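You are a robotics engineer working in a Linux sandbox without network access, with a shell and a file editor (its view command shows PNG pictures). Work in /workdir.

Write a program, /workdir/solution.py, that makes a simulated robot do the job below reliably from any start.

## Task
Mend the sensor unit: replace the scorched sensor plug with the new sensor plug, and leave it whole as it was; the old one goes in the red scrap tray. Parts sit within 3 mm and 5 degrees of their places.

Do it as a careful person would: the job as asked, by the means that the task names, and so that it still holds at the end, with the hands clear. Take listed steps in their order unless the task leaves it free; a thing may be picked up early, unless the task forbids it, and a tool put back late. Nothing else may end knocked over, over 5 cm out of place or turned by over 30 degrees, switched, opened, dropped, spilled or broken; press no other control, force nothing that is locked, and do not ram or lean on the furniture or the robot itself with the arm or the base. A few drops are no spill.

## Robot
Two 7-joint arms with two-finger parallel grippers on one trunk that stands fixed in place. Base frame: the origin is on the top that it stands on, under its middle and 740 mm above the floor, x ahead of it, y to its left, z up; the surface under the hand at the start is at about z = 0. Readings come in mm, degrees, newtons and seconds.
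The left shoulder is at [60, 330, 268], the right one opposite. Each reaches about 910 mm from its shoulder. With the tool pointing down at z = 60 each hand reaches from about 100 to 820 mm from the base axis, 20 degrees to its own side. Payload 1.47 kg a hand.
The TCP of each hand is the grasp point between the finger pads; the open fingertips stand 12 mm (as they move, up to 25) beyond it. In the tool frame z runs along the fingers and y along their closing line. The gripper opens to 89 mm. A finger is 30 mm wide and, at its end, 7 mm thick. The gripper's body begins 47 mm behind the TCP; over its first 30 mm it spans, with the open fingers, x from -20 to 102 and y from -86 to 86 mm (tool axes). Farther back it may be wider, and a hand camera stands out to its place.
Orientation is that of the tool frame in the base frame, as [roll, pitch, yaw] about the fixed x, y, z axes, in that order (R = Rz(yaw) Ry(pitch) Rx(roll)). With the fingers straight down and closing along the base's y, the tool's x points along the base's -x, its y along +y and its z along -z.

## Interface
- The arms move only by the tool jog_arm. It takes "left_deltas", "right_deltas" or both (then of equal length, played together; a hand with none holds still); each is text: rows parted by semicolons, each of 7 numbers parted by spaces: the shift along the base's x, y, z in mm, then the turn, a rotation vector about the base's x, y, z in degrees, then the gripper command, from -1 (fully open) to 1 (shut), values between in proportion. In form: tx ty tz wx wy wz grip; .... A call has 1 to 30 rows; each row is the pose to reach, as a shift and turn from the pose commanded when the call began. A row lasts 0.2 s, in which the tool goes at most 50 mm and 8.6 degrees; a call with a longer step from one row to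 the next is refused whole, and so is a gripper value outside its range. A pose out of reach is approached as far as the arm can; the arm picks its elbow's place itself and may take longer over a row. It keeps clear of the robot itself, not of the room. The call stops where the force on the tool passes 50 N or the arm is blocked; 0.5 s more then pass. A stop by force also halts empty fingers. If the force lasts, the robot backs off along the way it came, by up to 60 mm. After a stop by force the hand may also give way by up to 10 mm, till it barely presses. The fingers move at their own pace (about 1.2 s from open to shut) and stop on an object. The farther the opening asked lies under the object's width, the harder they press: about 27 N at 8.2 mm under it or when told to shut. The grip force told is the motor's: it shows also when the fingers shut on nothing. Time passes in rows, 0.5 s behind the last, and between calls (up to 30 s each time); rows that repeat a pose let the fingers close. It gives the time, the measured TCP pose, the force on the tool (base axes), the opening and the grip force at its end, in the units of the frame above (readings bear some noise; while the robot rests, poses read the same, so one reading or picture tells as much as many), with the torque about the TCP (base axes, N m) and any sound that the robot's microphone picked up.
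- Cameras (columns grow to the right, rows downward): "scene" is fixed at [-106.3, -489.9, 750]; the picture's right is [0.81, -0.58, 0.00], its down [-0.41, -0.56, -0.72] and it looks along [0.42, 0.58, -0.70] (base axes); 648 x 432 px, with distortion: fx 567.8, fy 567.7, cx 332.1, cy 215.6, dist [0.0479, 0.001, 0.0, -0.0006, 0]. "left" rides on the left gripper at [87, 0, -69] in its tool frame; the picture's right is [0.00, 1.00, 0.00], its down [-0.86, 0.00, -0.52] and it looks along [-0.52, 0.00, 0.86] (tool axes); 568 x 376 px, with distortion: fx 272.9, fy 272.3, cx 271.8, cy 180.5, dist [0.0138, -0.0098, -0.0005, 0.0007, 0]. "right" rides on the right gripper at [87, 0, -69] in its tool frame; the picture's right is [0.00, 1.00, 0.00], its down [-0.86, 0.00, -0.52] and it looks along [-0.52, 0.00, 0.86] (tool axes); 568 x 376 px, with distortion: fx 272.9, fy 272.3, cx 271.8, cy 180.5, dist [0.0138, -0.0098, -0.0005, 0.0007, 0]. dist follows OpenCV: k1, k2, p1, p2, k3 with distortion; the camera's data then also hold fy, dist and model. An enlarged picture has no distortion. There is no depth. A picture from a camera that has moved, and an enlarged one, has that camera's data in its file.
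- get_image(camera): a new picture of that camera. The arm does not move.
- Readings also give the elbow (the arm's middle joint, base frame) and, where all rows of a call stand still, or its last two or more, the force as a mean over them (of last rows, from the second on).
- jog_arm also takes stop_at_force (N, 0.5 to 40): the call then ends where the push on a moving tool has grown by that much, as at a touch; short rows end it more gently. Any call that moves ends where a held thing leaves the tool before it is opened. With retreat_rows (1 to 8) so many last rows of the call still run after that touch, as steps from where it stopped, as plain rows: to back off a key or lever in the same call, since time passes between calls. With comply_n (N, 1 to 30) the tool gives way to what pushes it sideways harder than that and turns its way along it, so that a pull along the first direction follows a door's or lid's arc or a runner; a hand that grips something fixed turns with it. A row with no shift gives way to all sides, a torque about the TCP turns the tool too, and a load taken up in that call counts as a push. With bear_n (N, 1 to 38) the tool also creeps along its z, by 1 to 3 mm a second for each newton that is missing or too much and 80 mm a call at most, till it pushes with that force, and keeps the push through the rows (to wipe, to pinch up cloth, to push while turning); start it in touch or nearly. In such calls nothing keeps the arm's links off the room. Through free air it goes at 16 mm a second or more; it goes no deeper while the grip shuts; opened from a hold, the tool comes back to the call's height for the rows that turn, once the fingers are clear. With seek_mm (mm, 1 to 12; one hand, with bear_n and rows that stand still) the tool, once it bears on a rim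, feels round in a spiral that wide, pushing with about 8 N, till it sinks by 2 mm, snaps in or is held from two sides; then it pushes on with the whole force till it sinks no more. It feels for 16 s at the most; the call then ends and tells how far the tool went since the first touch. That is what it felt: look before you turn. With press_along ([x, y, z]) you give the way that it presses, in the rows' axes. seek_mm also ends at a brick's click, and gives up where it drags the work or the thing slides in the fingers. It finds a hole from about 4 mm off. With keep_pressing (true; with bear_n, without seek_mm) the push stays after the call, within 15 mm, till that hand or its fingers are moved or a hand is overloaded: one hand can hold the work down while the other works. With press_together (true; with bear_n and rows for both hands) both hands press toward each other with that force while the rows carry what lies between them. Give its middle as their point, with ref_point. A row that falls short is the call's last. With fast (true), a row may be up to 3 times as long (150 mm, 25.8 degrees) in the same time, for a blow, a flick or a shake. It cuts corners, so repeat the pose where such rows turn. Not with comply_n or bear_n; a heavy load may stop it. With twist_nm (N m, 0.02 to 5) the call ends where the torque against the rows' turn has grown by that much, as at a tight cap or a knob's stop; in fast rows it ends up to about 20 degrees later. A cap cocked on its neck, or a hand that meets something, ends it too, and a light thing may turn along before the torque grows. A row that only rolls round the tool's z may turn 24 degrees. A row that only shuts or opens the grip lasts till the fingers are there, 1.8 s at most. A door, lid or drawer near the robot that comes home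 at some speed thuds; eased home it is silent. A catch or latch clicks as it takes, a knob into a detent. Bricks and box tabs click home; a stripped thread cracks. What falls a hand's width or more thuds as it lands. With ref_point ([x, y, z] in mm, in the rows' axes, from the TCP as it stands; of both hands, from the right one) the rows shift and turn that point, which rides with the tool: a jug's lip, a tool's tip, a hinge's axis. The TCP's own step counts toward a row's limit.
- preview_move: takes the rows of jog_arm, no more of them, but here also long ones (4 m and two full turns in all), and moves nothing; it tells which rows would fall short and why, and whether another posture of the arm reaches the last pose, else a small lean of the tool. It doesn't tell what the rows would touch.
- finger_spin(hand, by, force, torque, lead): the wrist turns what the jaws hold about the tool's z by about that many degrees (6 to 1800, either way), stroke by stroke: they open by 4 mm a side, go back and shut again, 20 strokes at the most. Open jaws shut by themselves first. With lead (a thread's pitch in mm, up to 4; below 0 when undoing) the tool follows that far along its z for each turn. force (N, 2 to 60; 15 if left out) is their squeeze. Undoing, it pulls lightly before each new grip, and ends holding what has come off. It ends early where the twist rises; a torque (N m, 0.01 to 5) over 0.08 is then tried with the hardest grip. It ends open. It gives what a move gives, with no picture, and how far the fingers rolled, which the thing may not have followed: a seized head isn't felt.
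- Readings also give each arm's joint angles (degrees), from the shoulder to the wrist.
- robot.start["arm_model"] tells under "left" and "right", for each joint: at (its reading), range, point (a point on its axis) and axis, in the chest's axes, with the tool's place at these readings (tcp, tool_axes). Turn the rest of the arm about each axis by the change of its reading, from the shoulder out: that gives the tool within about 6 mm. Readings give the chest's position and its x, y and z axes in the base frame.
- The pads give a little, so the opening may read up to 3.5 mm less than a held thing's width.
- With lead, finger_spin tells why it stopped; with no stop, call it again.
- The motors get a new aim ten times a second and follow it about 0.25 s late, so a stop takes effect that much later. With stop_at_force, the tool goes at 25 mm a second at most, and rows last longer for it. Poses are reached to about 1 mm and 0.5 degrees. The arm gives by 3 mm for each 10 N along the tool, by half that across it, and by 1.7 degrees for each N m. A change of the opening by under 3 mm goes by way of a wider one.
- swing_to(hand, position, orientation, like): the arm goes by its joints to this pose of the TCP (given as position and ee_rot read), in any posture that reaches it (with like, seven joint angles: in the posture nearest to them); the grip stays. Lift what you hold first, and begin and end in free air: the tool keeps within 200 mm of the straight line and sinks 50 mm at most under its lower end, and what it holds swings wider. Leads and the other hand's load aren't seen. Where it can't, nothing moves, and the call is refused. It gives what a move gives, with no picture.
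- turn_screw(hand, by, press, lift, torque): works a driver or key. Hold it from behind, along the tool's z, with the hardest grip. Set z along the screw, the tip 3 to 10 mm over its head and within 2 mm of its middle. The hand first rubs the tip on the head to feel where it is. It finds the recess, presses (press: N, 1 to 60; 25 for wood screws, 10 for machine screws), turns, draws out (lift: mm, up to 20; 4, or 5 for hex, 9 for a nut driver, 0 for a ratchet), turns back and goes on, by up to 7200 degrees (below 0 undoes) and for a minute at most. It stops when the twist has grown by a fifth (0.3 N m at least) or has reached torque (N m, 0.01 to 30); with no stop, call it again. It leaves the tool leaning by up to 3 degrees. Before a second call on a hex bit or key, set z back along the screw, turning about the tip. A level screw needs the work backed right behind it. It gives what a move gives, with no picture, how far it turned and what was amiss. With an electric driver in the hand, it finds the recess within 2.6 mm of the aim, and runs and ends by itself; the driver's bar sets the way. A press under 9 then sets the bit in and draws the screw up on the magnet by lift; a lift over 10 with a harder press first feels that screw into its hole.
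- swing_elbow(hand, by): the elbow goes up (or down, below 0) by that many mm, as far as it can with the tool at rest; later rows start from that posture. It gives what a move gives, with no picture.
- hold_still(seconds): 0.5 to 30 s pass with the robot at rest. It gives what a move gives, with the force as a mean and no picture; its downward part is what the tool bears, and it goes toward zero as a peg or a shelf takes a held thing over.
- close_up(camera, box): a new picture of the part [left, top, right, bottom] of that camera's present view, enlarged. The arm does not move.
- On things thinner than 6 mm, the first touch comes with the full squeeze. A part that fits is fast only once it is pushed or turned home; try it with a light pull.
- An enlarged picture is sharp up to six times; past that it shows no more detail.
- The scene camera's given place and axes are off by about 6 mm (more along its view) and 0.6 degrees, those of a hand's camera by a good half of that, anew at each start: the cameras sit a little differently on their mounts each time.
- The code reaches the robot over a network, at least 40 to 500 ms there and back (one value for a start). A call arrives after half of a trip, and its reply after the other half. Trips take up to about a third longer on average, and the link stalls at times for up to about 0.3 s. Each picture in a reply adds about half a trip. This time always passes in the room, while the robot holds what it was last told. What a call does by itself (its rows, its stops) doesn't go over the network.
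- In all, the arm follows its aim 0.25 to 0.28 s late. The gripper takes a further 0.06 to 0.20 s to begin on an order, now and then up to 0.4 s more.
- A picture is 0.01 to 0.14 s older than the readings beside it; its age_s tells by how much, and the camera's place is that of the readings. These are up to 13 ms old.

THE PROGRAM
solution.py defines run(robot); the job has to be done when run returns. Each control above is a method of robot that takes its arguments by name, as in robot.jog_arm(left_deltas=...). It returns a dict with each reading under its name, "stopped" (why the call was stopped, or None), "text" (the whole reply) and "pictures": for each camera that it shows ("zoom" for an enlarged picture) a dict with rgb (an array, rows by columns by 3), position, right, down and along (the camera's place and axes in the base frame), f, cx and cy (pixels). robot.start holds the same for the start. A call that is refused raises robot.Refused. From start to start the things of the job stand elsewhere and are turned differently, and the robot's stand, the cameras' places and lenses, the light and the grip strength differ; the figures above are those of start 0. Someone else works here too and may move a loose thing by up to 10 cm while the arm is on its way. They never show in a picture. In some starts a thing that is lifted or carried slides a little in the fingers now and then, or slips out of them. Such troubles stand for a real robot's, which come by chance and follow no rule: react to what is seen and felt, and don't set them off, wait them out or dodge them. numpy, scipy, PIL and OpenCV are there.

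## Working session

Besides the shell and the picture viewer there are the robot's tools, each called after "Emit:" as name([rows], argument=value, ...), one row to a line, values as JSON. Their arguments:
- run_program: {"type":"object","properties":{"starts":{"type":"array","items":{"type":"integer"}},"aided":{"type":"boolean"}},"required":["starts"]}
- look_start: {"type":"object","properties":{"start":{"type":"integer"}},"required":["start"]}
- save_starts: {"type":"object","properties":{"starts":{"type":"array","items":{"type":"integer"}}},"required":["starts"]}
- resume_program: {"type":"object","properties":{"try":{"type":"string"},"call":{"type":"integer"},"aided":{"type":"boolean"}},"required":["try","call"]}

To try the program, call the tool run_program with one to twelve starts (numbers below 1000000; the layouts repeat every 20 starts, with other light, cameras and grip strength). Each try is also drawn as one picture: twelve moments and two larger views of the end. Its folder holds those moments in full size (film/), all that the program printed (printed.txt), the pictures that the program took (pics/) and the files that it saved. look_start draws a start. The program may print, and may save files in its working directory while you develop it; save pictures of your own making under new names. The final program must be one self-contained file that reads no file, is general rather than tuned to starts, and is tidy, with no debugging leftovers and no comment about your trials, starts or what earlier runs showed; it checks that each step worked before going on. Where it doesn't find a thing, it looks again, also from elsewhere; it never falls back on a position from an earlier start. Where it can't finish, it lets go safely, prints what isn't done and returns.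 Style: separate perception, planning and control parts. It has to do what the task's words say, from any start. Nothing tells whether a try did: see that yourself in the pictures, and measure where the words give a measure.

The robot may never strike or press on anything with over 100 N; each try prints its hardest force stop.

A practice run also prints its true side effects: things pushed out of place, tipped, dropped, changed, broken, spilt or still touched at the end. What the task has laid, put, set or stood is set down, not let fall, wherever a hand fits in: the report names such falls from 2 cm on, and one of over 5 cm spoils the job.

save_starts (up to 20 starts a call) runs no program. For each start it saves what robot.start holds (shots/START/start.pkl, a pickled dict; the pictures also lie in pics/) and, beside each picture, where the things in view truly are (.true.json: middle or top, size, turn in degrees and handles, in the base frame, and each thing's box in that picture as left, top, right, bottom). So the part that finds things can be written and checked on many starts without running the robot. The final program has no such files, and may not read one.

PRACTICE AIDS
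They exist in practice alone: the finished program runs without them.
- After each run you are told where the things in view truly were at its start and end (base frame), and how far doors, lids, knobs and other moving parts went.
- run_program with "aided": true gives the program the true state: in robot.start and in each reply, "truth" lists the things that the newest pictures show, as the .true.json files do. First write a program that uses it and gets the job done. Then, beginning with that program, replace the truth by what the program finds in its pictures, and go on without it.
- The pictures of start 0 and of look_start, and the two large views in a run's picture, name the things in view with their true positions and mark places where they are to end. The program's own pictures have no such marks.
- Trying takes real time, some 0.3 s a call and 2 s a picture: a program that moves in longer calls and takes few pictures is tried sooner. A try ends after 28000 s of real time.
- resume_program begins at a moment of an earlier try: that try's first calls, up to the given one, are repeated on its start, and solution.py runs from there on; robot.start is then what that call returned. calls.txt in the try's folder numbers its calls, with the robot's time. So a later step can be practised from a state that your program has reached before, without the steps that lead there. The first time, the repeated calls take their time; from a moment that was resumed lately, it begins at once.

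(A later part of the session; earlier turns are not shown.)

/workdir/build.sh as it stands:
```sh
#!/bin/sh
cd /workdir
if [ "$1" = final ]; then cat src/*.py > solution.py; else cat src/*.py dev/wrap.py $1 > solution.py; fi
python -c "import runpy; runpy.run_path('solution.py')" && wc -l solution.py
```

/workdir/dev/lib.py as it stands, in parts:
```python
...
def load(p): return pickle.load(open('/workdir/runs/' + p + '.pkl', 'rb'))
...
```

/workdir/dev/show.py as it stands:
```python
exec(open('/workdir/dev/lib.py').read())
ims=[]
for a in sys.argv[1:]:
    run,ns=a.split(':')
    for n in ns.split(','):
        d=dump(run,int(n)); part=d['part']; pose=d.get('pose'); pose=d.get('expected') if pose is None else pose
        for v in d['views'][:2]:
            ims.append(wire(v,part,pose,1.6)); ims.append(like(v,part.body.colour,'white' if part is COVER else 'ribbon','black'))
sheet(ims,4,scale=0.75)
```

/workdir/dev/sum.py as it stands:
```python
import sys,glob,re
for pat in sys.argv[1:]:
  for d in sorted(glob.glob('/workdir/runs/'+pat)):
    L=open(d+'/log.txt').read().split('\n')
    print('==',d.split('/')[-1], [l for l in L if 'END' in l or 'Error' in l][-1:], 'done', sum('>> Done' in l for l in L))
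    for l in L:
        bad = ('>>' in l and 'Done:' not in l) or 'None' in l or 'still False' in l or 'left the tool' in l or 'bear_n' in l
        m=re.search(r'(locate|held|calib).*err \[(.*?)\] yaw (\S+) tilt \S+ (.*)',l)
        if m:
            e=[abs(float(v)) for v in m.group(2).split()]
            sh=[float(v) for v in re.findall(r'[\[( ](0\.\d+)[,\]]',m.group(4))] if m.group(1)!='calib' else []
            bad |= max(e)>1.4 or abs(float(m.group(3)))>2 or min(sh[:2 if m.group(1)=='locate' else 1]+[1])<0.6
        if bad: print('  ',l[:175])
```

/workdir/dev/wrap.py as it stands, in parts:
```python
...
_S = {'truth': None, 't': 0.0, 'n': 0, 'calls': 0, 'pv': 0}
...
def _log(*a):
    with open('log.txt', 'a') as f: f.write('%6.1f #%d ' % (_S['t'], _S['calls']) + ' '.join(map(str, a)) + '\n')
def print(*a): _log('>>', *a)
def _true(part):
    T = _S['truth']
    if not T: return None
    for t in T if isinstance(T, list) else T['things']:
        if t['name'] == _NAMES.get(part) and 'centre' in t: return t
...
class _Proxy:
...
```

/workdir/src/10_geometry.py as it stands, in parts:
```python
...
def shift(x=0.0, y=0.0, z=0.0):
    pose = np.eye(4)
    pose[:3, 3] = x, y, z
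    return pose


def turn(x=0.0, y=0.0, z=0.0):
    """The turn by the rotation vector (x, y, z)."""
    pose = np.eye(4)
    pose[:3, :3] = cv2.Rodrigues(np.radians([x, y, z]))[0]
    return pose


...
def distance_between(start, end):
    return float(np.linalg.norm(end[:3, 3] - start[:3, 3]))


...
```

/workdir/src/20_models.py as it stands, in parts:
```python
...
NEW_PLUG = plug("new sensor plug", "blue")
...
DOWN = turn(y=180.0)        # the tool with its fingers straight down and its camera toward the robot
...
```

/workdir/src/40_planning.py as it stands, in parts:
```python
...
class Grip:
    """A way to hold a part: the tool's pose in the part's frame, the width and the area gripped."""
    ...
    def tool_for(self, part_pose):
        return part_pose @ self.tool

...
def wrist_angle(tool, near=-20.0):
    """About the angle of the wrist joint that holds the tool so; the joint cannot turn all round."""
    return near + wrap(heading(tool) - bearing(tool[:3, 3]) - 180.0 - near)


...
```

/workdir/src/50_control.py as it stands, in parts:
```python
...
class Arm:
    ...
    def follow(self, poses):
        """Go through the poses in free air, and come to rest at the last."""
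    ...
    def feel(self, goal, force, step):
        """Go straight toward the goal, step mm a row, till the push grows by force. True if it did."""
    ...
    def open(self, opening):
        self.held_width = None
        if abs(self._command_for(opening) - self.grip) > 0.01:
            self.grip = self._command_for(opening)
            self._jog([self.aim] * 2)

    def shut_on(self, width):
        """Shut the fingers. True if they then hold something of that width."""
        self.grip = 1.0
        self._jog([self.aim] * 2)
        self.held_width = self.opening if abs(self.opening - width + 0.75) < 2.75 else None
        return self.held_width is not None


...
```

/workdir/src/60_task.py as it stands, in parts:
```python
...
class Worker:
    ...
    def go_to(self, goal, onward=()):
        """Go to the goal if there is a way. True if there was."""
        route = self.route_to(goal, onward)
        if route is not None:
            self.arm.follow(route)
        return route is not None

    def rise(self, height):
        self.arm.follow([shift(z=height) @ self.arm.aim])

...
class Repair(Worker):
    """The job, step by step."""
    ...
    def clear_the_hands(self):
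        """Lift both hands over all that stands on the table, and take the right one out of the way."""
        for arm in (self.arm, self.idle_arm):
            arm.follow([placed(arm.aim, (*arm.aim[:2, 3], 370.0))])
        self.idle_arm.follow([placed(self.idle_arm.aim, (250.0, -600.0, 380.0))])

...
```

Emit:
run_program(starts=[9,10,1,2,3,4,5,7], aided=true)

```text
start 9: the program ran to its end; ended at 311 s after 194 calls; force stops 0; side effects: none; picture: runs/015_start9/film.png
truly, at the start (base frame, mm): new sensor plug middle [101.0, 17.0, 19.0], turned -43.0 degrees; unit cover middle [255.0, 10.0, 58.0], turned -90.0 degrees; red scrap tray top [372.0, 11.0, 3.0], turned 21.0 degrees; sensor unit leaflet middle [563.0, 73.0, 133.0], turned -92.0 degrees; red scrap tray middle [372.0, 11.0, 15.0], turned 21.0 degrees; sensor board middle [317.0, -373.0, 17.0], turned -91.0 degrees; sensor board middle [233.0, -373.0, 17.0], turned -88.0 degrees; board rest middle [275.0, -410.0, 6.0], turned -90.0 degrees
truly, at the end (base frame, mm): unit cover middle [255.0, 10.0, 58.0], turned -90.0 degrees; scorched sensor plug middle [371.0, 17.0, 23.0], turned -75.0 degrees; red scrap tray top [372.0, 11.0, 3.0], turned 21.0 degrees; red scrap tray middle [372.0, 11.0, 15.0], turned 21.0 degrees; sensor unit leaflet middle [563.0, 73.0, 133.0], turned -92.0 degrees; board carrier middle [250.0, -670.0, 31.0], turned -90.0 degrees; clamp bar middle [370.0, -670.0, 17.0], turned -90.0 degrees; sensor board middle [233.0, -447.0, 17.0], turned -93.0 degrees; bar rest middle [370.0, -670.0, 6.0], turned -90.0 degrees; sensor board middle [317.0, -447.0, 17.0], turned -87.0 degrees; board rest middle [275.0, -410.0, 6.0], turned -90.0 degrees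; carrier leaflet middle [554.0, -670.0, 133.0], turned -90.0 degrees; sensor board middle [233.0, -373.0, 17.0], turned -88.0 degrees; sensor board middle [317.0, -373.0, 17.0], turned -91.0 degrees

start 10: the program ran to its end; ended at 476 s after 284 calls; force stops 0; side effects: none; picture: runs/015_start10/film.png
truly, at the start (base frame, mm): new sensor plug middle [263.0, 210.0, 19.0], turned 144.0 degrees; unit cover middle [255.0, 10.0, 58.0], turned -90.0 degrees; red scrap tray top [265.0, -190.0, 3.0], turned -90.0 degrees; sensor unit leaflet middle [515.0, -42.0, 133.0], turned -96.0 degrees; red scrap tray middle [265.0, -190.0, 15.0], turned -90.0 degrees; sensor board middle [317.0, -373.0, 17.0], turned -91.0 degrees; sensor board middle [233.0, -373.0, 17.0], turned -88.0 degrees; board rest middle [275.0, -410.0, 6.0], turned -90.0 degrees; sensor board middle [317.0, -447.0, 17.0], turned -87.0 degrees
truly, at the end (base frame, mm): new sensor plug middle [286.0, 172.0, 5.0], turned 151.0 degrees; unit cover middle [400.0, 260.0, 26.0], turned -42.0 degrees; scorched sensor plug middle [262.0, -190.0, 23.0], turned -99.0 degrees; red scrap tray top [265.0, -190.0, 3.0], turned -90.0 degrees; sensor unit leaflet middle [515.0, -42.0, 133.0], turned -96.0 degrees; red scrap tray middle [265.0, -190.0, 15.0], turned -90.0 degrees; board carrier middle [250.0, -670.0, 31.0], turned -90.0 degrees; clamp bar middle [370.0, -670.0, 17.0], turned -90.0 degrees; sensor board middle [233.0, -447.0, 17.0], turned -93.0 degrees; sensor board middle [317.0, -447.0, 17.0], turned -87.0 degrees; bar rest middle [370.0, -670.0, 6.0], turned -90.0 degrees; board rest middle [275.0, -410.0, 6.0], turned -90.0 degrees; carrier leaflet middle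 [554.0, -670.0, 133.0], turned -90.0 degrees; sensor board middle [233.0, -373.0, 17.0], turned -88.0 degrees; sensor board middle [317.0, -373.0, 17.0], turned -91.0 degrees

start 1: the program ran to its end; ended at 365 s after 223 calls; force stops 0; side effects: none; picture: runs/015_start1/film.png
truly, at the start (base frame, mm): new sensor plug middle [240.0, -95.0, 19.0], turned -105.0 degrees; unit cover middle [305.0, 10.0, 58.0], turned -90.0 degrees; red scrap tray top [315.0, -190.0, 3.0], turned -90.0 degrees; sensor board middle [367.0, -373.0, 17.0], turned -91.0 degrees; sensor board middle [367.0, -447.0, 17.0], turned -87.0 degrees; board rest middle [325.0, -410.0, 6.0], turned -90.0 degrees; sensor board middle [283.0, -373.0, 17.0], turned -88.0 degrees; sensor unit leaflet middle [535.0, -90.0, 133.0], turned -91.0 degrees; sensor board middle [283.0, -447.0, 17.0], turned -93.0 degrees; red scrap tray middle [315.0, -190.0, 15.0], turned -90.0 degrees; carrier leaflet middle [604.0, -670.0, 133.0], turned -90.0 degrees; clamp bar middle [420.0, -670.0, 17.0], turned -90.0 degrees; bar rest middle [420.0, -670.0, 6.0], turned -90.0 degrees
truly, at the end (base frame, mm): new sensor plug middle [304.0, 10.0, 59.0], turned -90.0 degrees; unit cover middle [305.0, 10.0, 58.0], turned -90.0 degrees; scorched sensor plug middle [302.0, -189.0, 11.0], turned 101.0 degrees; red scrap tray top [315.0, -190.0, 3.0], turned -90.0 degrees; sensor unit leaflet middle [535.0, -90.0, 133.0], turned -91.0 degrees; red scrap tray middle [315.0, -190.0, 15.0], turned -90.0 degrees; board carrier middle [300.0, -670.0, 31.0], turned -90.0 degrees; sensor board middle [283.0, -447.0, 17.0], turned -93.0 degrees; clamp bar middle [420.0, -670.0, 17.0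], turned -90.0 degrees; sensor board middle [367.0, -447.0, 17.0], turned -87.0 degrees; bar rest middle [420.0, -670.0, 6.0], turned -90.0 degrees; board rest middle [325.0, -410.0, 6.0], turned -90.0 degrees; sensor board middle [283.0, -373.0, 17.0], turned -88.0 degrees; sensor board middle [367.0, -373.0, 17.0], turned -91.0 degrees

start 2: the program ran to its end; ended at 250 s after 171 calls; force stops 0; side effects: none; picture: runs/015_start2/film.png
truly, at the start (base frame, mm): new sensor plug middle [326.0, 189.0, 19.0], turned 38.0 degrees; unit cover middle [255.0, 10.0, 58.0], turned -90.0 degrees; red scrap tray top [265.0, -190.0, 3.0], turned -90.0 degrees; sensor unit leaflet middle [516.0, 17.0, 133.0], turned -88.0 degrees; red scrap tray middle [265.0, -190.0, 15.0], turned -90.0 degrees; sensor board middle [317.0, -373.0, 17.0], turned -91.0 degrees; sensor board middle [233.0, -373.0, 17.0], turned -88.0 degrees; board rest middle [275.0, -410.0, 6.0], turned -90.0 degrees; sensor board middle [317.0, -447.0, 17.0], turned -87.0 degrees
truly, at the end (base frame, mm): unit cover middle [255.0, 10.0, 58.0], turned -90.0 degrees; scorched sensor plug middle [271.0, -189.0, 23.0], turned -95.0 degrees; red scrap tray top [265.0, -190.0, 3.0], turned -90.0 degrees; sensor unit leaflet middle [516.0, 17.0, 133.0], turned -88.0 degrees; red scrap tray middle [265.0, -190.0, 15.0], turned -90.0 degrees; board carrier middle [250.0, -670.0, 31.0], turned -90.0 degrees; clamp bar middle [370.0, -670.0, 17.0], turned -90.0 degrees; sensor board middle [233.0, -447.0, 17.0], turned -93.0 degrees; bar rest middle [370.0, -670.0, 6.0], turned -90.0 degrees; sensor board middle [317.0, -447.0, 17.0], turned -87.0 degrees; board rest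 middle [275.0, -410.0, 6.0], turned -90.0 degrees; carrier leaflet middle [554.0, -670.0, 133.0], turned -90.0 degrees; sensor board middle [233.0, -373.0, 17.0], turned -88.0 degrees; sensor board middle [317.0, -373.0, 17.0], turned -91.0 degrees

start 3: the program ran to its end; ended at 286 s after 196 calls; force stops 0; side effects: none; picture: runs/015_start3/film.png
truly, at the start (base frame, mm): new sensor plug middle [214.0, 171.0, 19.0], turned -73.0 degrees; unit cover middle [205.0, -40.0, 58.0], turned -90.0 degrees; sensor unit leaflet middle [436.0, -56.0, 133.0], turned -91.0 degrees; sensor board middle [267.0, -423.0, 17.0], turned -91.0 degrees; red scrap tray middle [215.0, -240.0, 15.0], turned -90.0 degrees; sensor board middle [183.0, -423.0, 17.0], turned -88.0 degrees; sensor board middle [267.0, -497.0, 17.0], turned -87.0 degrees; board rest middle [225.0, -460.0, 6.0], turned -90.0 degrees; sensor board middle [183.0, -497.0, 17.0], turned -93.0 degrees
truly, at the end (base frame, mm): new sensor plug middle [204.0, -40.0, 59.0], turned -89.0 degrees; unit cover middle [205.0, -40.0, 58.0], turned -90.0 degrees; scorched sensor plug middle [211.0, -236.0, 23.0], turned -122.0 degrees; red scrap tray top [215.0, -240.0, 3.0], turned -90.0 degrees; sensor unit leaflet middle [436.0, -56.0, 133.0], turned -91.0 degrees; red scrap tray middle [215.0, -240.0, 15.0], turned -90.0 degrees; sensor board middle [267.0, -497.0, 17.0], turned -87.0 degrees; sensor board middle [183.0, -497.0, 17.0], turned -93.0 degrees; board carrier middle [200.0, -720.0, 31.0], turned -90.0 degrees; clamp bar middle [320.0, -720.0, 17.0], turned -90.0 degrees; board rest middle [225.0, -460.0, 6.0], turned -90.0 degrees; bar rest middle [320.0,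 -720.0, 6.0], turned -90.0 degrees; carrier leaflet middle [504.0, -720.0, 133.0], turned -90.0 degrees; sensor board middle [267.0, -423.0, 17.0], turned -91.0 degrees; sensor board middle [183.0, -423.0, 17.0], turned -88.0 degrees

start 4: the program ran to its end; ended at 251 s after 167 calls; force stops 0; side effects: none; picture: runs/015_start4/film.png
truly, at the start (base frame, mm): new sensor plug middle [220.0, 33.0, 19.0], turned 156.0 degrees; unit cover middle [305.0, 60.0, 58.0], turned -90.0 degrees; red scrap tray top [315.0, -140.0, 3.0], turned -90.0 degrees; red scrap tray middle [315.0, -140.0, 15.0], turned -90.0 degrees; sensor board middle [367.0, -323.0, 17.0], turned -91.0 degrees; sensor unit leaflet middle [557.0, 183.0, 133.0], turned -83.0 degrees; sensor board middle [283.0, -323.0, 17.0], turned -88.0 degrees; board rest middle [325.0, -360.0, 6.0], turned -90.0 degrees; sensor board middle [367.0, -397.0, 17.0], turned -87.0 degrees; sensor board middle [283.0, -397.0, 17.0], turned -93.0 degrees
truly, at the end (base frame, mm): unit cover middle [305.0, 60.0, 58.0], turned -90.0 degrees; scorched sensor plug middle [312.0, -139.0, 23.0], turned -101.0 degrees; red scrap tray top [315.0, -140.0, 3.0], turned -90.0 degrees; sensor unit leaflet middle [557.0, 183.0, 133.0], turned -83.0 degrees; red scrap tray middle [315.0, -140.0, 15.0], turned -90.0 degrees; board carrier middle [300.0, -620.0, 31.0], turned -90.0 degrees; clamp bar middle [420.0, -620.0, 17.0], turned -90.0 degrees; bar rest middle [420.0, -620.0, 6.0], turned -90.0 degrees; sensor board middle [283.0, -397.0, 17.0], turned -93.0 degrees; sensor board middle [367.0, -397.0, 17.0], turned -87.0 degrees

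start 5: the program ran to its end; ended at 314 s after 167 calls; force stops 0; side effects: none; picture: runs/015_start5/film.png
truly, at the start (base frame, mm): new sensor plug middle [300.0, 125.0, 19.0], turned -125.0 degrees; unit cover middle [205.0, 10.0, 58.0], turned -90.0 degrees; red scrap tray top [215.0, -190.0, 3.0], turned -90.0 degrees; sensor unit leaflet middle [493.0, 48.0, 133.0], turned -98.0 degrees; red scrap tray middle [215.0, -190.0, 15.0], turned -90.0 degrees; sensor board middle [267.0, -373.0, 17.0], turned -91.0 degrees; sensor board middle [183.0, -373.0, 17.0], turned -88.0 degrees; sensor board middle [267.0, -447.0, 17.0], turned -87.0 degrees; board rest middle [225.0, -410.0, 6.0], turned -90.0 degrees
truly, at the end (base frame, mm): new sensor plug middle [204.0, 10.0, 59.0], turned -90.0 degrees; unit cover middle [205.0, 10.0, 58.0], turned -90.0 degrees; scorched sensor plug middle [217.0, -188.0, 23.0], turned -99.0 degrees; red scrap tray top [215.0, -190.0, 3.0], turned -90.0 degrees; sensor unit leaflet middle [493.0, 48.0, 133.0], turned -98.0 degrees; red scrap tray middle [215.0, -190.0, 15.0], turned -90.0 degrees; board carrier middle [200.0, -670.0, 31.0], turned -90.0 degrees; clamp bar middle [320.0, -670.0, 17.0], turned -90.0 degrees; bar rest middle [320.0, -670.0, 6.0], turned -90.0 degrees; carrier leaflet middle [504.0, -670.0, 133.0], turned -90.0 degrees; sensor board middle [267.0, -447.0, 17.0], turned -87.0 degrees; sensor board middle [183.0, -447.0, 17.0], turned -93.0 degrees; board rest middle [225.0, -410.0, 6.0], turned -90.0 degrees; sensor board middle [267.0, -373.0, 17.0], turned -91.0 degrees; sensor board middle [183.0, -373.0, 17.0], turned -88.0 degrees

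start 7: the program ran to its end; ended at 466 s after 268 calls; force stops 0; side effects: none; picture: runs/015_start7/film.png
truly, at the start (base frame, mm): new sensor plug middle [251.0, 166.0, 19.0], turned -115.0 degrees; unit cover middle [205.0, 10.0, 58.0], turned -90.0 degrees; red scrap tray top [215.0, -190.0, 3.0], turned -90.0 degrees; sensor unit leaflet middle [437.0, 144.0, 133.0], turned -76.0 degrees; red scrap tray middle [215.0, -190.0, 15.0], turned -90.0 degrees; sensor board middle [267.0, -373.0, 17.0], turned -91.0 degrees; sensor board middle [183.0, -373.0, 17.0], turned -88.0 degrees; board rest middle [225.0, -410.0, 6.0], turned -90.0 degrees; sensor board middle [267.0, -447.0, 17.0], turned -87.0 degrees
truly, at the end (base frame, mm): unit cover middle [205.0, 10.0, 58.0], turned -90.0 degrees; scorched sensor plug middle [215.0, -190.0, 23.0], turned -100.0 degrees; red scrap tray top [215.0, -190.0, 3.0], turned -90.0 degrees; red scrap tray middle [215.0, -190.0, 15.0], turned -90.0 degrees; sensor unit leaflet middle [437.0, 144.0, 133.0], turned -76.0 degrees; board carrier middle [200.0, -670.0, 31.0], turned -90.0 degrees; clamp bar middle [320.0, -670.0, 17.0], turned -90.0 degrees; bar rest middle [320.0, -670.0, 6.0], turned -90.0 degrees; carrier leaflet middle [504.0, -670.0, 133.0], turned -90.0 degrees; sensor board middle [267.0, -447.0, 17.0], turned -87.0 degrees; sensor board middle [183.0, -447.0, 17.0], turned -93.0 degrees; sensor board middle [183.0, -373.0, 17.0], turned -88.0 degrees; sensor board middle [267.0, -373.0, 17.0], turned -91.0 degrees; board rest middle [225.0, -410.0, 6.0], turned -90.0 degrees
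```

```bash
cd /workdir; python dev/sum.py '015_*'
```

```text
== 015_start1 [' 365.2 #223 END real 420s previews 40 j3 -40.2 -4.7 j7 -153.9 89.6'] done 4
    134.1 #78    jog_arm {} [311.9, -165.2, 101.3] w 0.0 F [-0.2, -0.4, 0.4] ['stopped in row 12 (left hand): the held thing left the tool; the commanded pose is now the']
    134.1 #78 >> Trying again: the part slipped in the fingers.
    148.0 #90 locate scorched None [ 312. -165.   10.] 2.6s 7
    221.7 #136 locate scorched None [ 313. -186.   10.] 4.0s 13
    287.9 #174    jog_arm {'bear_n': 15.0, 'seek_mm': 3.0} [303.7, 10.0, 74.2] w 23.8 F [0.5, -0.5, 1.4] ['the left tool went since the first touch: [0.4, -0.4, -0.7]', 'heard: s
== 015_start10 [' 475.4 #284 END real 544s previews 54 j3 -35.5 39.0 j7 -165.8 112.6'] done 2
    194.1 #112    jog_arm {} [259.4, 130.3, 94.9] w 0.2 F [0.2, 0.7, 0.2] ['stopped in row 13 (left hand): the held thing left the tool; the commanded pose is now the']
    194.1 #112 >> Trying again: the part slipped in the fingers.
    228.4 #133    jog_arm {} [256.1, 39.9, 95.9] w 0.3 F [-0.6, 0.0, -0.6] ['stopped in row 19 (left hand): the held thing left the tool; the commanded pose is now the']
    228.4 #133 >> Trying again: the part slipped in the fingers.
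    241.4 #144 locate new sens None [255.  40.  33.] 4.5s 14
    261.2 #156 locate new sens None [227. 100.   7.] 2.6s 15
    292.9 #173 still False 0.34 17
    292.9 #173 >> Trying again: the new sensor plug is no longer where it was.
    307.4 #184 locate new sens None [236.  98.   9.] 2.4s 18
    347.8 #205    jog_arm {} [253.0, 134.2, 59.8] w 0.2 F [-0.7, -0.2, -0.7] ['stopped in row 9 (left hand): the held thing left the tool; the commanded pose is now the ']
    347.8 #205 >> Trying again: the part slipped in the fingers.
    417.3 #247 still False 0.43 23
    417.3 #247 >> Trying again: the new sensor plug is no longer where it was.
    431.3 #258 locate new sens [284.1 172.2   3.5] hd -105.3 lean 90.0 | err [ 0.1  0.2 -1.5] yaw 1 tilt 100 [0.81, 0.77] 2.1s 24
    468.5 #281 >> Stopped: the new sensor plug did not get to its place. Not done: fit the new plug; put the cover back.
== 015_start2 [' 250.2 #171 END real 316s previews 30 j3 -21.1 23.9 j7 -161.5 43.7'] done 4
== 015_start3 [' 285.6 #196 END real 366s previews 36 j3 -24.1 26.6 j7 -163.0 55.6'] done 4
    109.8 #74 still False 0.81 6
    109.8 #74 >> Trying again: the scorched sensor plug is no longer where it was.
== 015_start4 [' 250.7 #167 END real 326s previews 29 j3 -37.0 10.4 j7 -152.9 55.5'] done 4
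== 015_start5 [' 314.2 #167 END real 375s previews 29 j3 -26.4 48.8 j7 -161.9 60.6'] done 4
== 015_start7 [' 465.5 #268 END real 587s previews 41 j3 -20.2 153.0 j7 -161.6 98.3'] done 4
    182.0 #115    jog_arm {} [219.9, 56.1, 94.2] w 0.0 F [0.0, 0.3, 0.0] ['stopped in row 11 (left hand): the held thing left the tool; the commanded pose is now the']
    182.0 #115 >> Trying again: the part slipped in the fingers.
    254.7 #168 still False -0.84 17
    254.7 #168 >> Trying again: the cover is no longer where it was.
    267.6 #180 locate cover [ 307.4 -215.2   26.6] hd -172.3 lean 0.0 | err [-0.6 -0.2  0.6] yaw 180 tilt 0 [0.77, 0.71] 2.8s 18
    293.4 #193 held cover [204.9  10.3 122.8] hd -0.2 lean 0.8 | err [-0.1  0.3 -0.2] yaw 180 tilt 0 (0.83, array([-0.6, -0. , -0.5]), 0.7) 20
    320.5 #198    jog_arm {'bear_n': 15.0, 'seek_mm': 3.0} [204.8, 9.9, 79.4] w 59.9 F [-0.6, 1.5, 1.5] ['the left tool went since the first touch: [-0.7, 0.1, -0.6]', 'stopped i
    325.2 #202 held cover [205.7   8.8 121. ] hd 0.1 lean 0.2 | err [-0.3 -0.2 -0. ] yaw -180 tilt 1 (0.83, array([-0.2, -0. , -3.1]), 0.1) 21
    348.5 #207    jog_arm {'bear_n': 15.0, 'seek_mm': 3.0} [206.1, 10.1, 83.0] w 59.9 F [0.1, -0.4, 1.9] ['the left tool went since the first touch: [1.5, 0.4, -0.2]', 'stopped i
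    353.2 #211 held cover [204.5   9.6 122.5] hd -0.1 lean 0.7 | err [-0.5 -0.4  0.5] yaw 180 tilt 1 (0.82, array([-0.4,  0. ,  0.5]), 0.5) 22
    380.9 #216    jog_arm {'bear_n': 15.0, 'seek_mm': 3.0} [205.0, 9.9, 82.2] w 59.9 F [-0.1, -0.7, 1.1] ['the left tool went since the first touch: [-0.7, 0.0, -0.6]', 'stopped 
    385.6 #219 >> Trying again: the cover did not click home.
== 015_start9 [' 311.2 #194 END real 379s previews 33 j3 -37.8 17.1 j7 -152.2 90.3'] done 4
```

```bash
cd /workdir && sed -n '/ 194.1 #112/,$p' runs/015_start10/log.txt | cut -c1-170; python dev/show.py 015_start10:14,15,18,17,23 015_start7:18 015_start3:6
```

```text
 194.1 #112    jog_arm {} [259.4, 130.3, 94.9] w 0.2 F [0.2, 0.7, 0.2] ['stopped in row 13 (left hand): the held thing left the tool; the commanded pose is now the']
 194.1 #112 >> Trying again: the part slipped in the fingers.
 206.8 #123 locate new sens [260.  174.   19.7] hd -102.0 lean 0.0 | err [ 0.  -0.   0.7] yaw -1 tilt 0 [0.78, 0.91] 2.1s 12
 214.8 #128 still True 0.95 13
 221.2 #130 shut 24 24.3 [259.7 172.   34.3] hd 78 tilt 0
 228.4 #133    jog_arm {} [256.1, 39.9, 95.9] w 0.3 F [-0.6, 0.0, -0.6] ['stopped in row 19 (left hand): the held thing left the tool; the commanded pose is now the']
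 228.4 #133 >> Trying again: the part slipped in the fingers.
 241.4 #144 locate new sens None [255.  40.  33.] 4.5s 14
 261.2 #156 locate new sens None [227. 100.   7.] 2.6s 15
 280.0 #168 locate new sens [229.7 108.2   5.5] hd -56.7 lean 103.2 | err [-0.3  0.2  0.5] yaw -1 tilt 103 [0.9, 0.91] 2.7s 16
 292.9 #173 still False 0.34 17
 292.9 #173 >> Trying again: the new sensor plug is no longer where it was.
 307.4 #184 locate new sens None [236.  98.   9.] 2.4s 18
 325.5 #196 locate new sens [229.7 107.9   5.9] hd -56.8 lean 102.5 | err [-0.3 -0.1  0.9] yaw -1 tilt 103 [0.8, 0.9] 2.2s 19
 342.7 #202 shut 24.2 24.0 [227.6 106.   33.6] hd -57 tilt 6
 347.8 #205    jog_arm {} [253.0, 134.2, 59.8] w 0.2 F [-0.7, -0.2, -0.7] ['stopped in row 9 (left hand): the held thing left the tool; the commanded pose is now the ']
 347.8 #205 >> Trying again: the part slipped in the fingers.
 361.0 #216 locate new sens [231.4 128.2   5. ] hd -79.1 lean 99.5 | err [-0.6  0.2 -0. ] yaw -0 tilt 100 [0.91, 0.71] 2.1s 20
 378.4 #222 still True 0.78 21
 383.3 #224 shut 24.2 24.6 [234.3 116.6  29.7] hd -79 tilt 10
 394.8 #230    jog_arm {'stop_at_force': 3.5} [278.9, 156.0, 30.1] w 24.6 F [0.9, 0.3, 1.1] ['stopped in row 14 (left hand): the force on the tool changed by as much as w
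 407.3 #241 locate new sens [284.1 172.4   3.6] hd -105.1 lean 90.0 | err [ 0.1  0.4 -1.4] yaw 1 tilt 100 [0.83, 0.76] 2.1s 22
 417.3 #247 still False 0.43 23
 417.3 #247 >> Trying again: the new sensor plug is no longer where it was.
 431.3 #258 locate new sens [284.1 172.2   3.5] hd -105.3 lean 90.0 | err [ 0.1  0.2 -1.5] yaw 1 tilt 100 [0.81, 0.77] 2.1s 24
 444.6 #264 shut 24.2 24.2 [281.5 161.6  27.7] hd -106 tilt 0
 455.9 #270    jog_arm {'stop_at_force': 3.5} [280.6, 162.1, 29.8] w 24.2 F [0.6, -0.1, 0.1] ['stopped in row 15 (left hand): the force on the tool changed by as much as 
 468.5 #281 locate new sens [286.4 171.8   3.9] hd -118.5 lean 90.0 | err [ 0.4 -0.2 -1.1] yaw 0 tilt 100 [0.77, 0.85] 1.9s 25
 468.5 #281 >> Stopped: the new sensor plug did not get to its place. Not done: fit the new plug; put the cover back.
 475.4 #284 END real 544s previews 54 j3 -35.5 39.0 j7 -165.8 112.6
```

View /workdir/tmp/a.png

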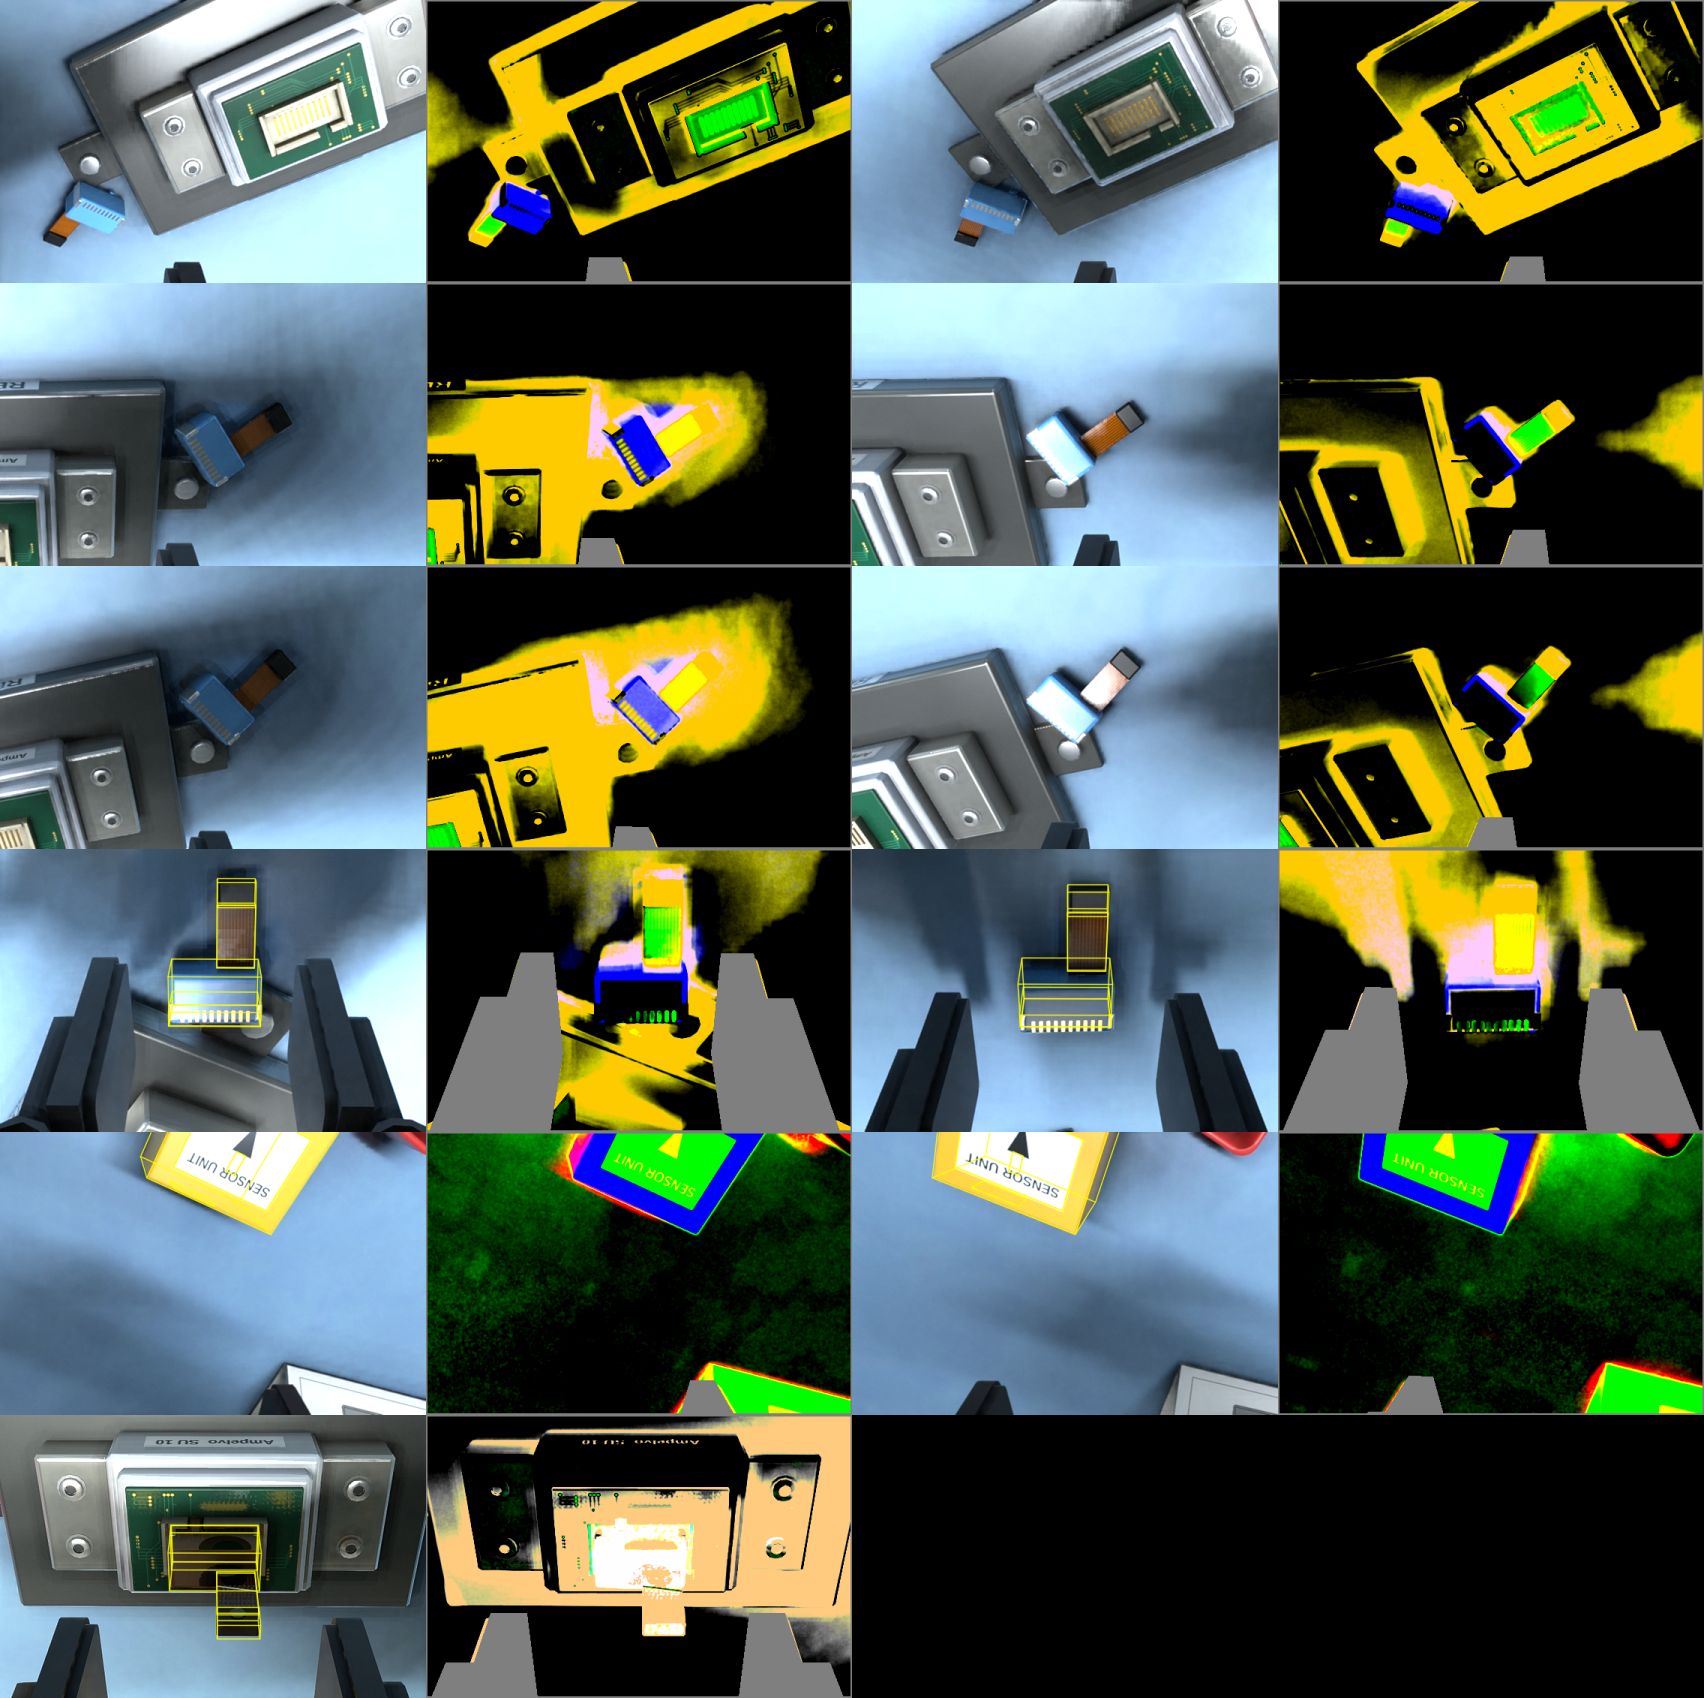

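```bash
cd /workdir && python - <<'EOF'
import json,glob
for f in glob.glob('shots/0/pics/*scene*.true.json'):
    d=json.load(open(f))
    for t in d if isinstance(d,list) else d['things']:
        if 'plug' in t['name'] or 'cover' in t['name']: print(t)
EOF
cat > dev/e10.py <<'EOF'
def run(robot):
    robot = _Proxy(robot); _S['truth'] = robot.start['truth']
    r = Repair(robot); a = r.arm
    r.clear_the_hands()
    a.follow([shift(300, 100, 370) @ DOWN]); robot.get_image(camera='left')
    def true_pose():
        robot.get_image(camera='left'); t = _true(NEW_PLUG)
        return None if t is None or t['tilt'] > 5 else shift(*t['centre']) @ turn(z=t['yaw'] + 90) @ shift(1, 0, -19)
    pose = true_pose()
    for k in range(4):
        if pose is None: break
        kind = 'AB'[k % 2]
        grips = [Grip(NEW_PLUG, shift(z=26.8) @ turn(z=y) @ DOWN, 24, 0) for y in (0, 180)] if kind == 'A' else [Grip(NEW_PLUG, shift(0, 3, 41) @ turn(z=y) @ DOWN, 4, 0) for y in (90, 270)]
        g = min(grips, key=lambda g: abs(wrist_angle(g.tool_for(pose)) + 60)); goal = g.tool_for(pose)
        a.open(g.width + 20); r.go_to(shift(z=45) @ goal)
        p2 = true_pose()
        if p2 is None: break
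        if distance_between(p2, pose) > 3: pose = p2; continue
        a.feel(goal, 6, 3); a.shut_on(g.width); out = []
        try:
            for i in range(14):
                a.follow([shift(-30 * (i % 2), 90 * (i % 2), 25) @ goal] if i % 2 else [shift(z=25) @ goal])
                t = _true(NEW_PLUG); out.append('%d' % round(a.pose[2, 3] - t['centre'][2]) + ('/%d' % t['tilt'] if t['tilt'] > 1 else ''))
            a.feel(shift(z=-5) @ a.aim, 3, 4); a.feel(shift(z=-25) @ a.aim, 3, 1.5)
        except Slip: out.append('OUT')
        _log('RESULT', kind, ' '.join(out))
        a.open(g.width + 20); r.rise(80); pose = true_pose()
EOF
./build.sh dev/e10.py
```

```text
{'name': 'new sensor plug', 'centre': [350.0, 173.0, 19.0], 'size': [24.0, 14.0, 38.0], 'yaw': -55.0, 'tilt': 0, 'foot_top_z': [0.0, 38.0], 'box': [314, 182, 328, 203]}
{'name': 'unit cover', 'centre': [205.0, -40.0, 58.0], 'size': [60.0, 46.0, 52.0], 'yaw': -90.0, 'tilt': 0, 'foot_top_z': [32.0, 84.0], 'box': [301, 255, 348, 314]}
1638 solution.py
```

Emit:
run_program(starts=[10,7,5,27], aided=true)

```text
start 10: the program crashed; ended at 89 s after 50 calls; force stops 0; side effects: none; picture: runs/016_start10/film.png
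truly, at the start (base frame, mm): new sensor plug middle [263.0, 210.0, 19.0], turned 144.0 degrees; unit cover middle [255.0, 10.0, 58.0], turned -90.0 degrees; red scrap tray top [265.0, -190.0, 3.0], turned -90.0 degrees; sensor unit leaflet middle [515.0, -42.0, 133.0], turned -96.0 degrees; red scrap tray middle [265.0, -190.0, 15.0], turned -90.0 degrees; sensor board middle [317.0, -373.0, 17.0], turned -91.0 degrees; sensor board middle [233.0, -373.0, 17.0], turned -88.0 degrees; board rest middle [275.0, -410.0, 6.0], turned -90.0 degrees; sensor board middle [317.0, -447.0, 17.0], turned -87.0 degrees
truly, at the end (base frame, mm): new sensor plug middle [233.0, 301.0, 19.0], turned 144.0 degrees; unit cover middle [255.0, 10.0, 58.0], turned -90.0 degrees; red scrap tray top [265.0, -190.0, 3.0], turned -90.0 degrees; board carrier middle [250.0, -670.0, 31.0], turned -90.0 degrees; clamp bar middle [370.0, -670.0, 17.0], turned -90.0 degrees; sensor board middle [233.0, -447.0, 17.0], turned -93.0 degrees; sensor board middle [317.0, -447.0, 17.0], turned -87.0 degrees; bar rest middle [370.0, -670.0, 6.0], turned -90.0 degrees; board rest middle [275.0, -410.0, 6.0], turned -90.0 degrees; carrier leaflet middle [554.0, -670.0, 133.0], turned -90.0 degrees; sensor board middle [233.0, -373.0, 17.0], turned -88.0 degrees; sensor board middle [317.0, -373.0, 17.0], turned -91.0 degrees; sensor unit leaflet middle [515.0, -42.0, 133.0], turned -96.0 degrees
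Traceback (most recent call last):
  File "solution.py", line 1638, in run
    a.open(g.width + 20); r.rise(80); pose = true_pose()
                          ~~~~~~^^^^
  File "solution.py", line 1203, in rise
    self.arm.follow([shift(z=height) @ self.arm.aim])
    ~~~~~~~~~~~~~~~^^^^^^^^^^^^^^^^^^^^^^^^^^^^^^^^^^
  File "solution.py", line 1100, in follow
    raise Setback("the arm fell short of its aim")
<run_path>.Setback: the arm fell short of its aim

start 7: the program crashed; ended at 100 s after 61 calls; force stops 0; side effects: none; picture: runs/016_start7/film.png
truly, at the start (base frame, mm): new sensor plug middle [251.0, 166.0, 19.0], turned -115.0 degrees; unit cover middle [205.0, 10.0, 58.0], turned -90.0 degrees; red scrap tray top [215.0, -190.0, 3.0], turned -90.0 degrees; sensor unit leaflet middle [437.0, 144.0, 133.0], turned -76.0 degrees; red scrap tray middle [215.0, -190.0, 15.0], turned -90.0 degrees; sensor board middle [267.0, -373.0, 17.0], turned -91.0 degrees; sensor board middle [183.0, -373.0, 17.0], turned -88.0 degrees; board rest middle [225.0, -410.0, 6.0], turned -90.0 degrees; sensor board middle [267.0, -447.0, 17.0], turned -87.0 degrees
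truly, at the end (base frame, mm): new sensor plug middle [223.0, 259.0, 19.0], turned -115.0 degrees; unit cover middle [205.0, 10.0, 58.0], turned -90.0 degrees; red scrap tray top [215.0, -190.0, 3.0], turned -90.0 degrees; sensor unit leaflet middle [437.0, 144.0, 133.0], turned -76.0 degrees; board carrier middle [200.0, -670.0, 31.0], turned -90.0 degrees; clamp bar middle [320.0, -670.0, 17.0], turned -90.0 degrees; bar rest middle [320.0, -670.0, 6.0], turned -90.0 degrees; carrier leaflet middle [504.0, -670.0, 133.0], turned -90.0 degrees; sensor board middle [267.0, -447.0, 17.0], turned -87.0 degrees; sensor board middle [183.0, -447.0, 17.0], turned -93.0 degrees; board rest middle [225.0, -410.0, 6.0], turned -90.0 degrees; sensor board middle [267.0, -373.0, 17.0], turned -91.0 degrees; sensor board middle [183.0, -373.0, 17.0], turned -88.0 degrees
Traceback (most recent call last):
  File "solution.py", line 1633, in run
    a.follow([shift(-30 * (i % 2), 90 * (i % 2), 25) @ goal] if i % 2 else [shift(z=25) @ goal])
    ~~~~~~~~^^^^^^^^^^^^^^^^^^^^^^^^^^^^^^^^^^^^^^^^^^^^^^^^^^^^^^^^^^^^^^^^^^^^^^^^^^^^^^^^^^^^
  File "solution.py", line 1096, in follow
    raise Setback(f"the arm was stopped: {self.stopped}")
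<run_path>.Setback: the arm was stopped: stopped in row 1 (left hand): the held thing left the tool; the commanded pose is now the measured one

start 5: the program crashed; ended at 202 s after 106 calls; force stops 0; side effects: none; picture: runs/016_start5/film.png
truly, at the start (base frame, mm): new sensor plug middle [300.0, 125.0, 19.0], turned -125.0 degrees; unit cover middle [205.0, 10.0, 58.0], turned -90.0 degrees; red scrap tray top [215.0, -190.0, 3.0], turned -90.0 degrees; sensor unit leaflet middle [493.0, 48.0, 133.0], turned -98.0 degrees; red scrap tray middle [215.0, -190.0, 15.0], turned -90.0 degrees; sensor board middle [267.0, -373.0, 17.0], turned -91.0 degrees; sensor board middle [183.0, -373.0, 17.0], turned -88.0 degrees; sensor board middle [267.0, -447.0, 17.0], turned -87.0 degrees; board rest middle [225.0, -410.0, 6.0], turned -90.0 degrees
truly, at the end (base frame, mm): new sensor plug middle [218.0, 365.0, 19.0], turned -125.0 degrees; unit cover middle [205.0, 10.0, 58.0], turned -90.0 degrees; red scrap tray top [215.0, -190.0, 3.0], turned -90.0 degrees; board carrier middle [200.0, -670.0, 31.0], turned -90.0 degrees; clamp bar middle [320.0, -670.0, 17.0], turned -90.0 degrees; bar rest middle [320.0, -670.0, 6.0], turned -90.0 degrees; carrier leaflet middle [504.0, -670.0, 133.0], turned -90.0 degrees; sensor board middle [267.0, -447.0, 17.0], turned -87.0 degrees; sensor board middle [183.0, -447.0, 17.0], turned -93.0 degrees; sensor unit leaflet middle [493.0, 48.0, 133.0], turned -98.0 degrees; board rest middle [225.0, -410.0, 6.0], turned -90.0 degrees; sensor board middle [267.0, -373.0, 17.0], turned -91.0 degrees; sensor board middle [183.0, -373.0, 17.0], turned -88.0 degrees
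Traceback (most recent call last):
  File "solution.py", line 1638, in run
    a.open(g.width + 20); r.rise(80); pose = true_pose()
                          ~~~~~~^^^^
  File "solution.py", line 1203, in rise
    self.arm.follow([shift(z=height) @ self.arm.aim])
    ~~~~~~~~~~~~~~~^^^^^^^^^^^^^^^^^^^^^^^^^^^^^^^^^^
  File "solution.py", line 1100, in follow
    raise Setback("the arm fell short of its aim")
<run_path>.Setback: the arm fell short of its aim

start 27: the program crashed; ended at 76 s after 46 calls; force stops 0; side effects: none; picture: runs/016_start27/film.png
truly, at the start (base frame, mm): new sensor plug middle [251.0, 166.0, 19.0], turned -115.0 degrees; unit cover middle [205.0, 10.0, 58.0], turned -90.0 degrees; red scrap tray top [215.0, -190.0, 3.0], turned -90.0 degrees; sensor unit leaflet middle [437.0, 144.0, 133.0], turned -76.0 degrees; red scrap tray middle [215.0, -190.0, 15.0], turned -90.0 degrees; sensor board middle [267.0, -373.0, 17.0], turned -91.0 degrees; sensor board middle [267.0, -447.0, 17.0], turned -87.0 degrees; sensor board middle [183.0, -373.0, 17.0], turned -88.0 degrees; board rest middle [225.0, -410.0, 6.0], turned -90.0 degrees; sensor board middle [183.0, -447.0, 17.0], turned -93.0 degrees
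truly, at the end (base frame, mm): new sensor plug middle [264.0, 176.0, 7.0], turned -117.0 degrees; unit cover middle [205.0, 10.0, 58.0], turned -90.0 degrees; red scrap tray top [215.0, -190.0, 3.0], turned -90.0 degrees; sensor unit leaflet middle [437.0, 144.0, 133.0], turned -76.0 degrees; board carrier middle [200.0, -670.0, 31.0], turned -90.0 degrees; clamp bar middle [320.0, -670.0, 17.0], turned -90.0 degrees; bar rest middle [320.0, -670.0, 6.0], turned -90.0 degrees; carrier leaflet middle [504.0, -670.0, 133.0], turned -90.0 degrees; sensor board middle [267.0, -447.0, 17.0], turned -87.0 degrees; sensor board middle [183.0, -447.0, 17.0], turned -93.0 degrees; board rest middle [225.0, -410.0, 6.0], turned -90.0 degrees; sensor board middle [267.0, -373.0, 17.0], turned -91.0 degrees; sensor board middle [183.0, -373.0, 17.0], turned -88.0 degrees; red scrap tray middle [215.0, -190.0, 15.0], turned -90.0 degrees
Traceback (most recent call last):
  File "solution.py", line 1633, in run
    a.follow([shift(-30 * (i % 2), 90 * (i % 2), 25) @ goal] if i % 2 else [shift(z=25) @ goal])
    ~~~~~~~~^^^^^^^^^^^^^^^^^^^^^^^^^^^^^^^^^^^^^^^^^^^^^^^^^^^^^^^^^^^^^^^^^^^^^^^^^^^^^^^^^^^^
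  File "solution.py", line 1096, in follow
    raise Setback(f"the arm was stopped: {self.stopped}")
<run_path>.Setback: the arm was stopped: stopped in row 7 (left hand): the held thing left the tool; the commanded pose is now the measured one
```

```bash
cd /workdir && grep -h "RESULT\|shut\|Error" runs/016_*/log.txt | cut -c1-150
```

```text
  28.9 #17 shut 24 23.8 [262.3 208.3  28.1] hd 54 tilt 0
  84.2 #47 RESULT A 9 10 8 9 9 9 9 9 9 9 9 9 8 9
  31.3 #19 shut 24 24.2 [253.3 165.1  25.6] hd 155 tilt 0
  40.1 #24 RESULT A 6 6 OUT
  57.8 #35 shut 4 3.7 [250.5 163.3  41.4] hd 63 tilt 0
  34.0 #17 shut 24 24.2 [301.1 124.1  26.8] hd 145 tilt 0
  92.0 #47 RESULT A 8 7 7 7 8 8 8 7 7 8 7 7 8 8
 112.0 #58 shut 4 3.5 [272.6 216.9  39.8] hd 55 tilt 0
 169.4 #88 RESULT B 21 21 21 21 20 21 21 24/2 24/2 24/2 26/3 27/3 26/3 26/3
 189.8 #99 shut 24 24.0 [239.9 305.5  28.2] hd 145 tilt 0
 196.2 #103 RESULT A 9 OUT
  28.7 #17 shut 24 24.3 [252.5 166.1  26. ] hd 155 tilt 0
  79.6 #47 RESULT A 7/2 6/2 7/2 6/2 6/2 6/2 7/2 6/2 7/2 6/2 6/2 7/2 6/2 6/2
  96.2 #58 shut 4 3.6 [223.7 258.2  41.6] hd 65 tilt 0
```

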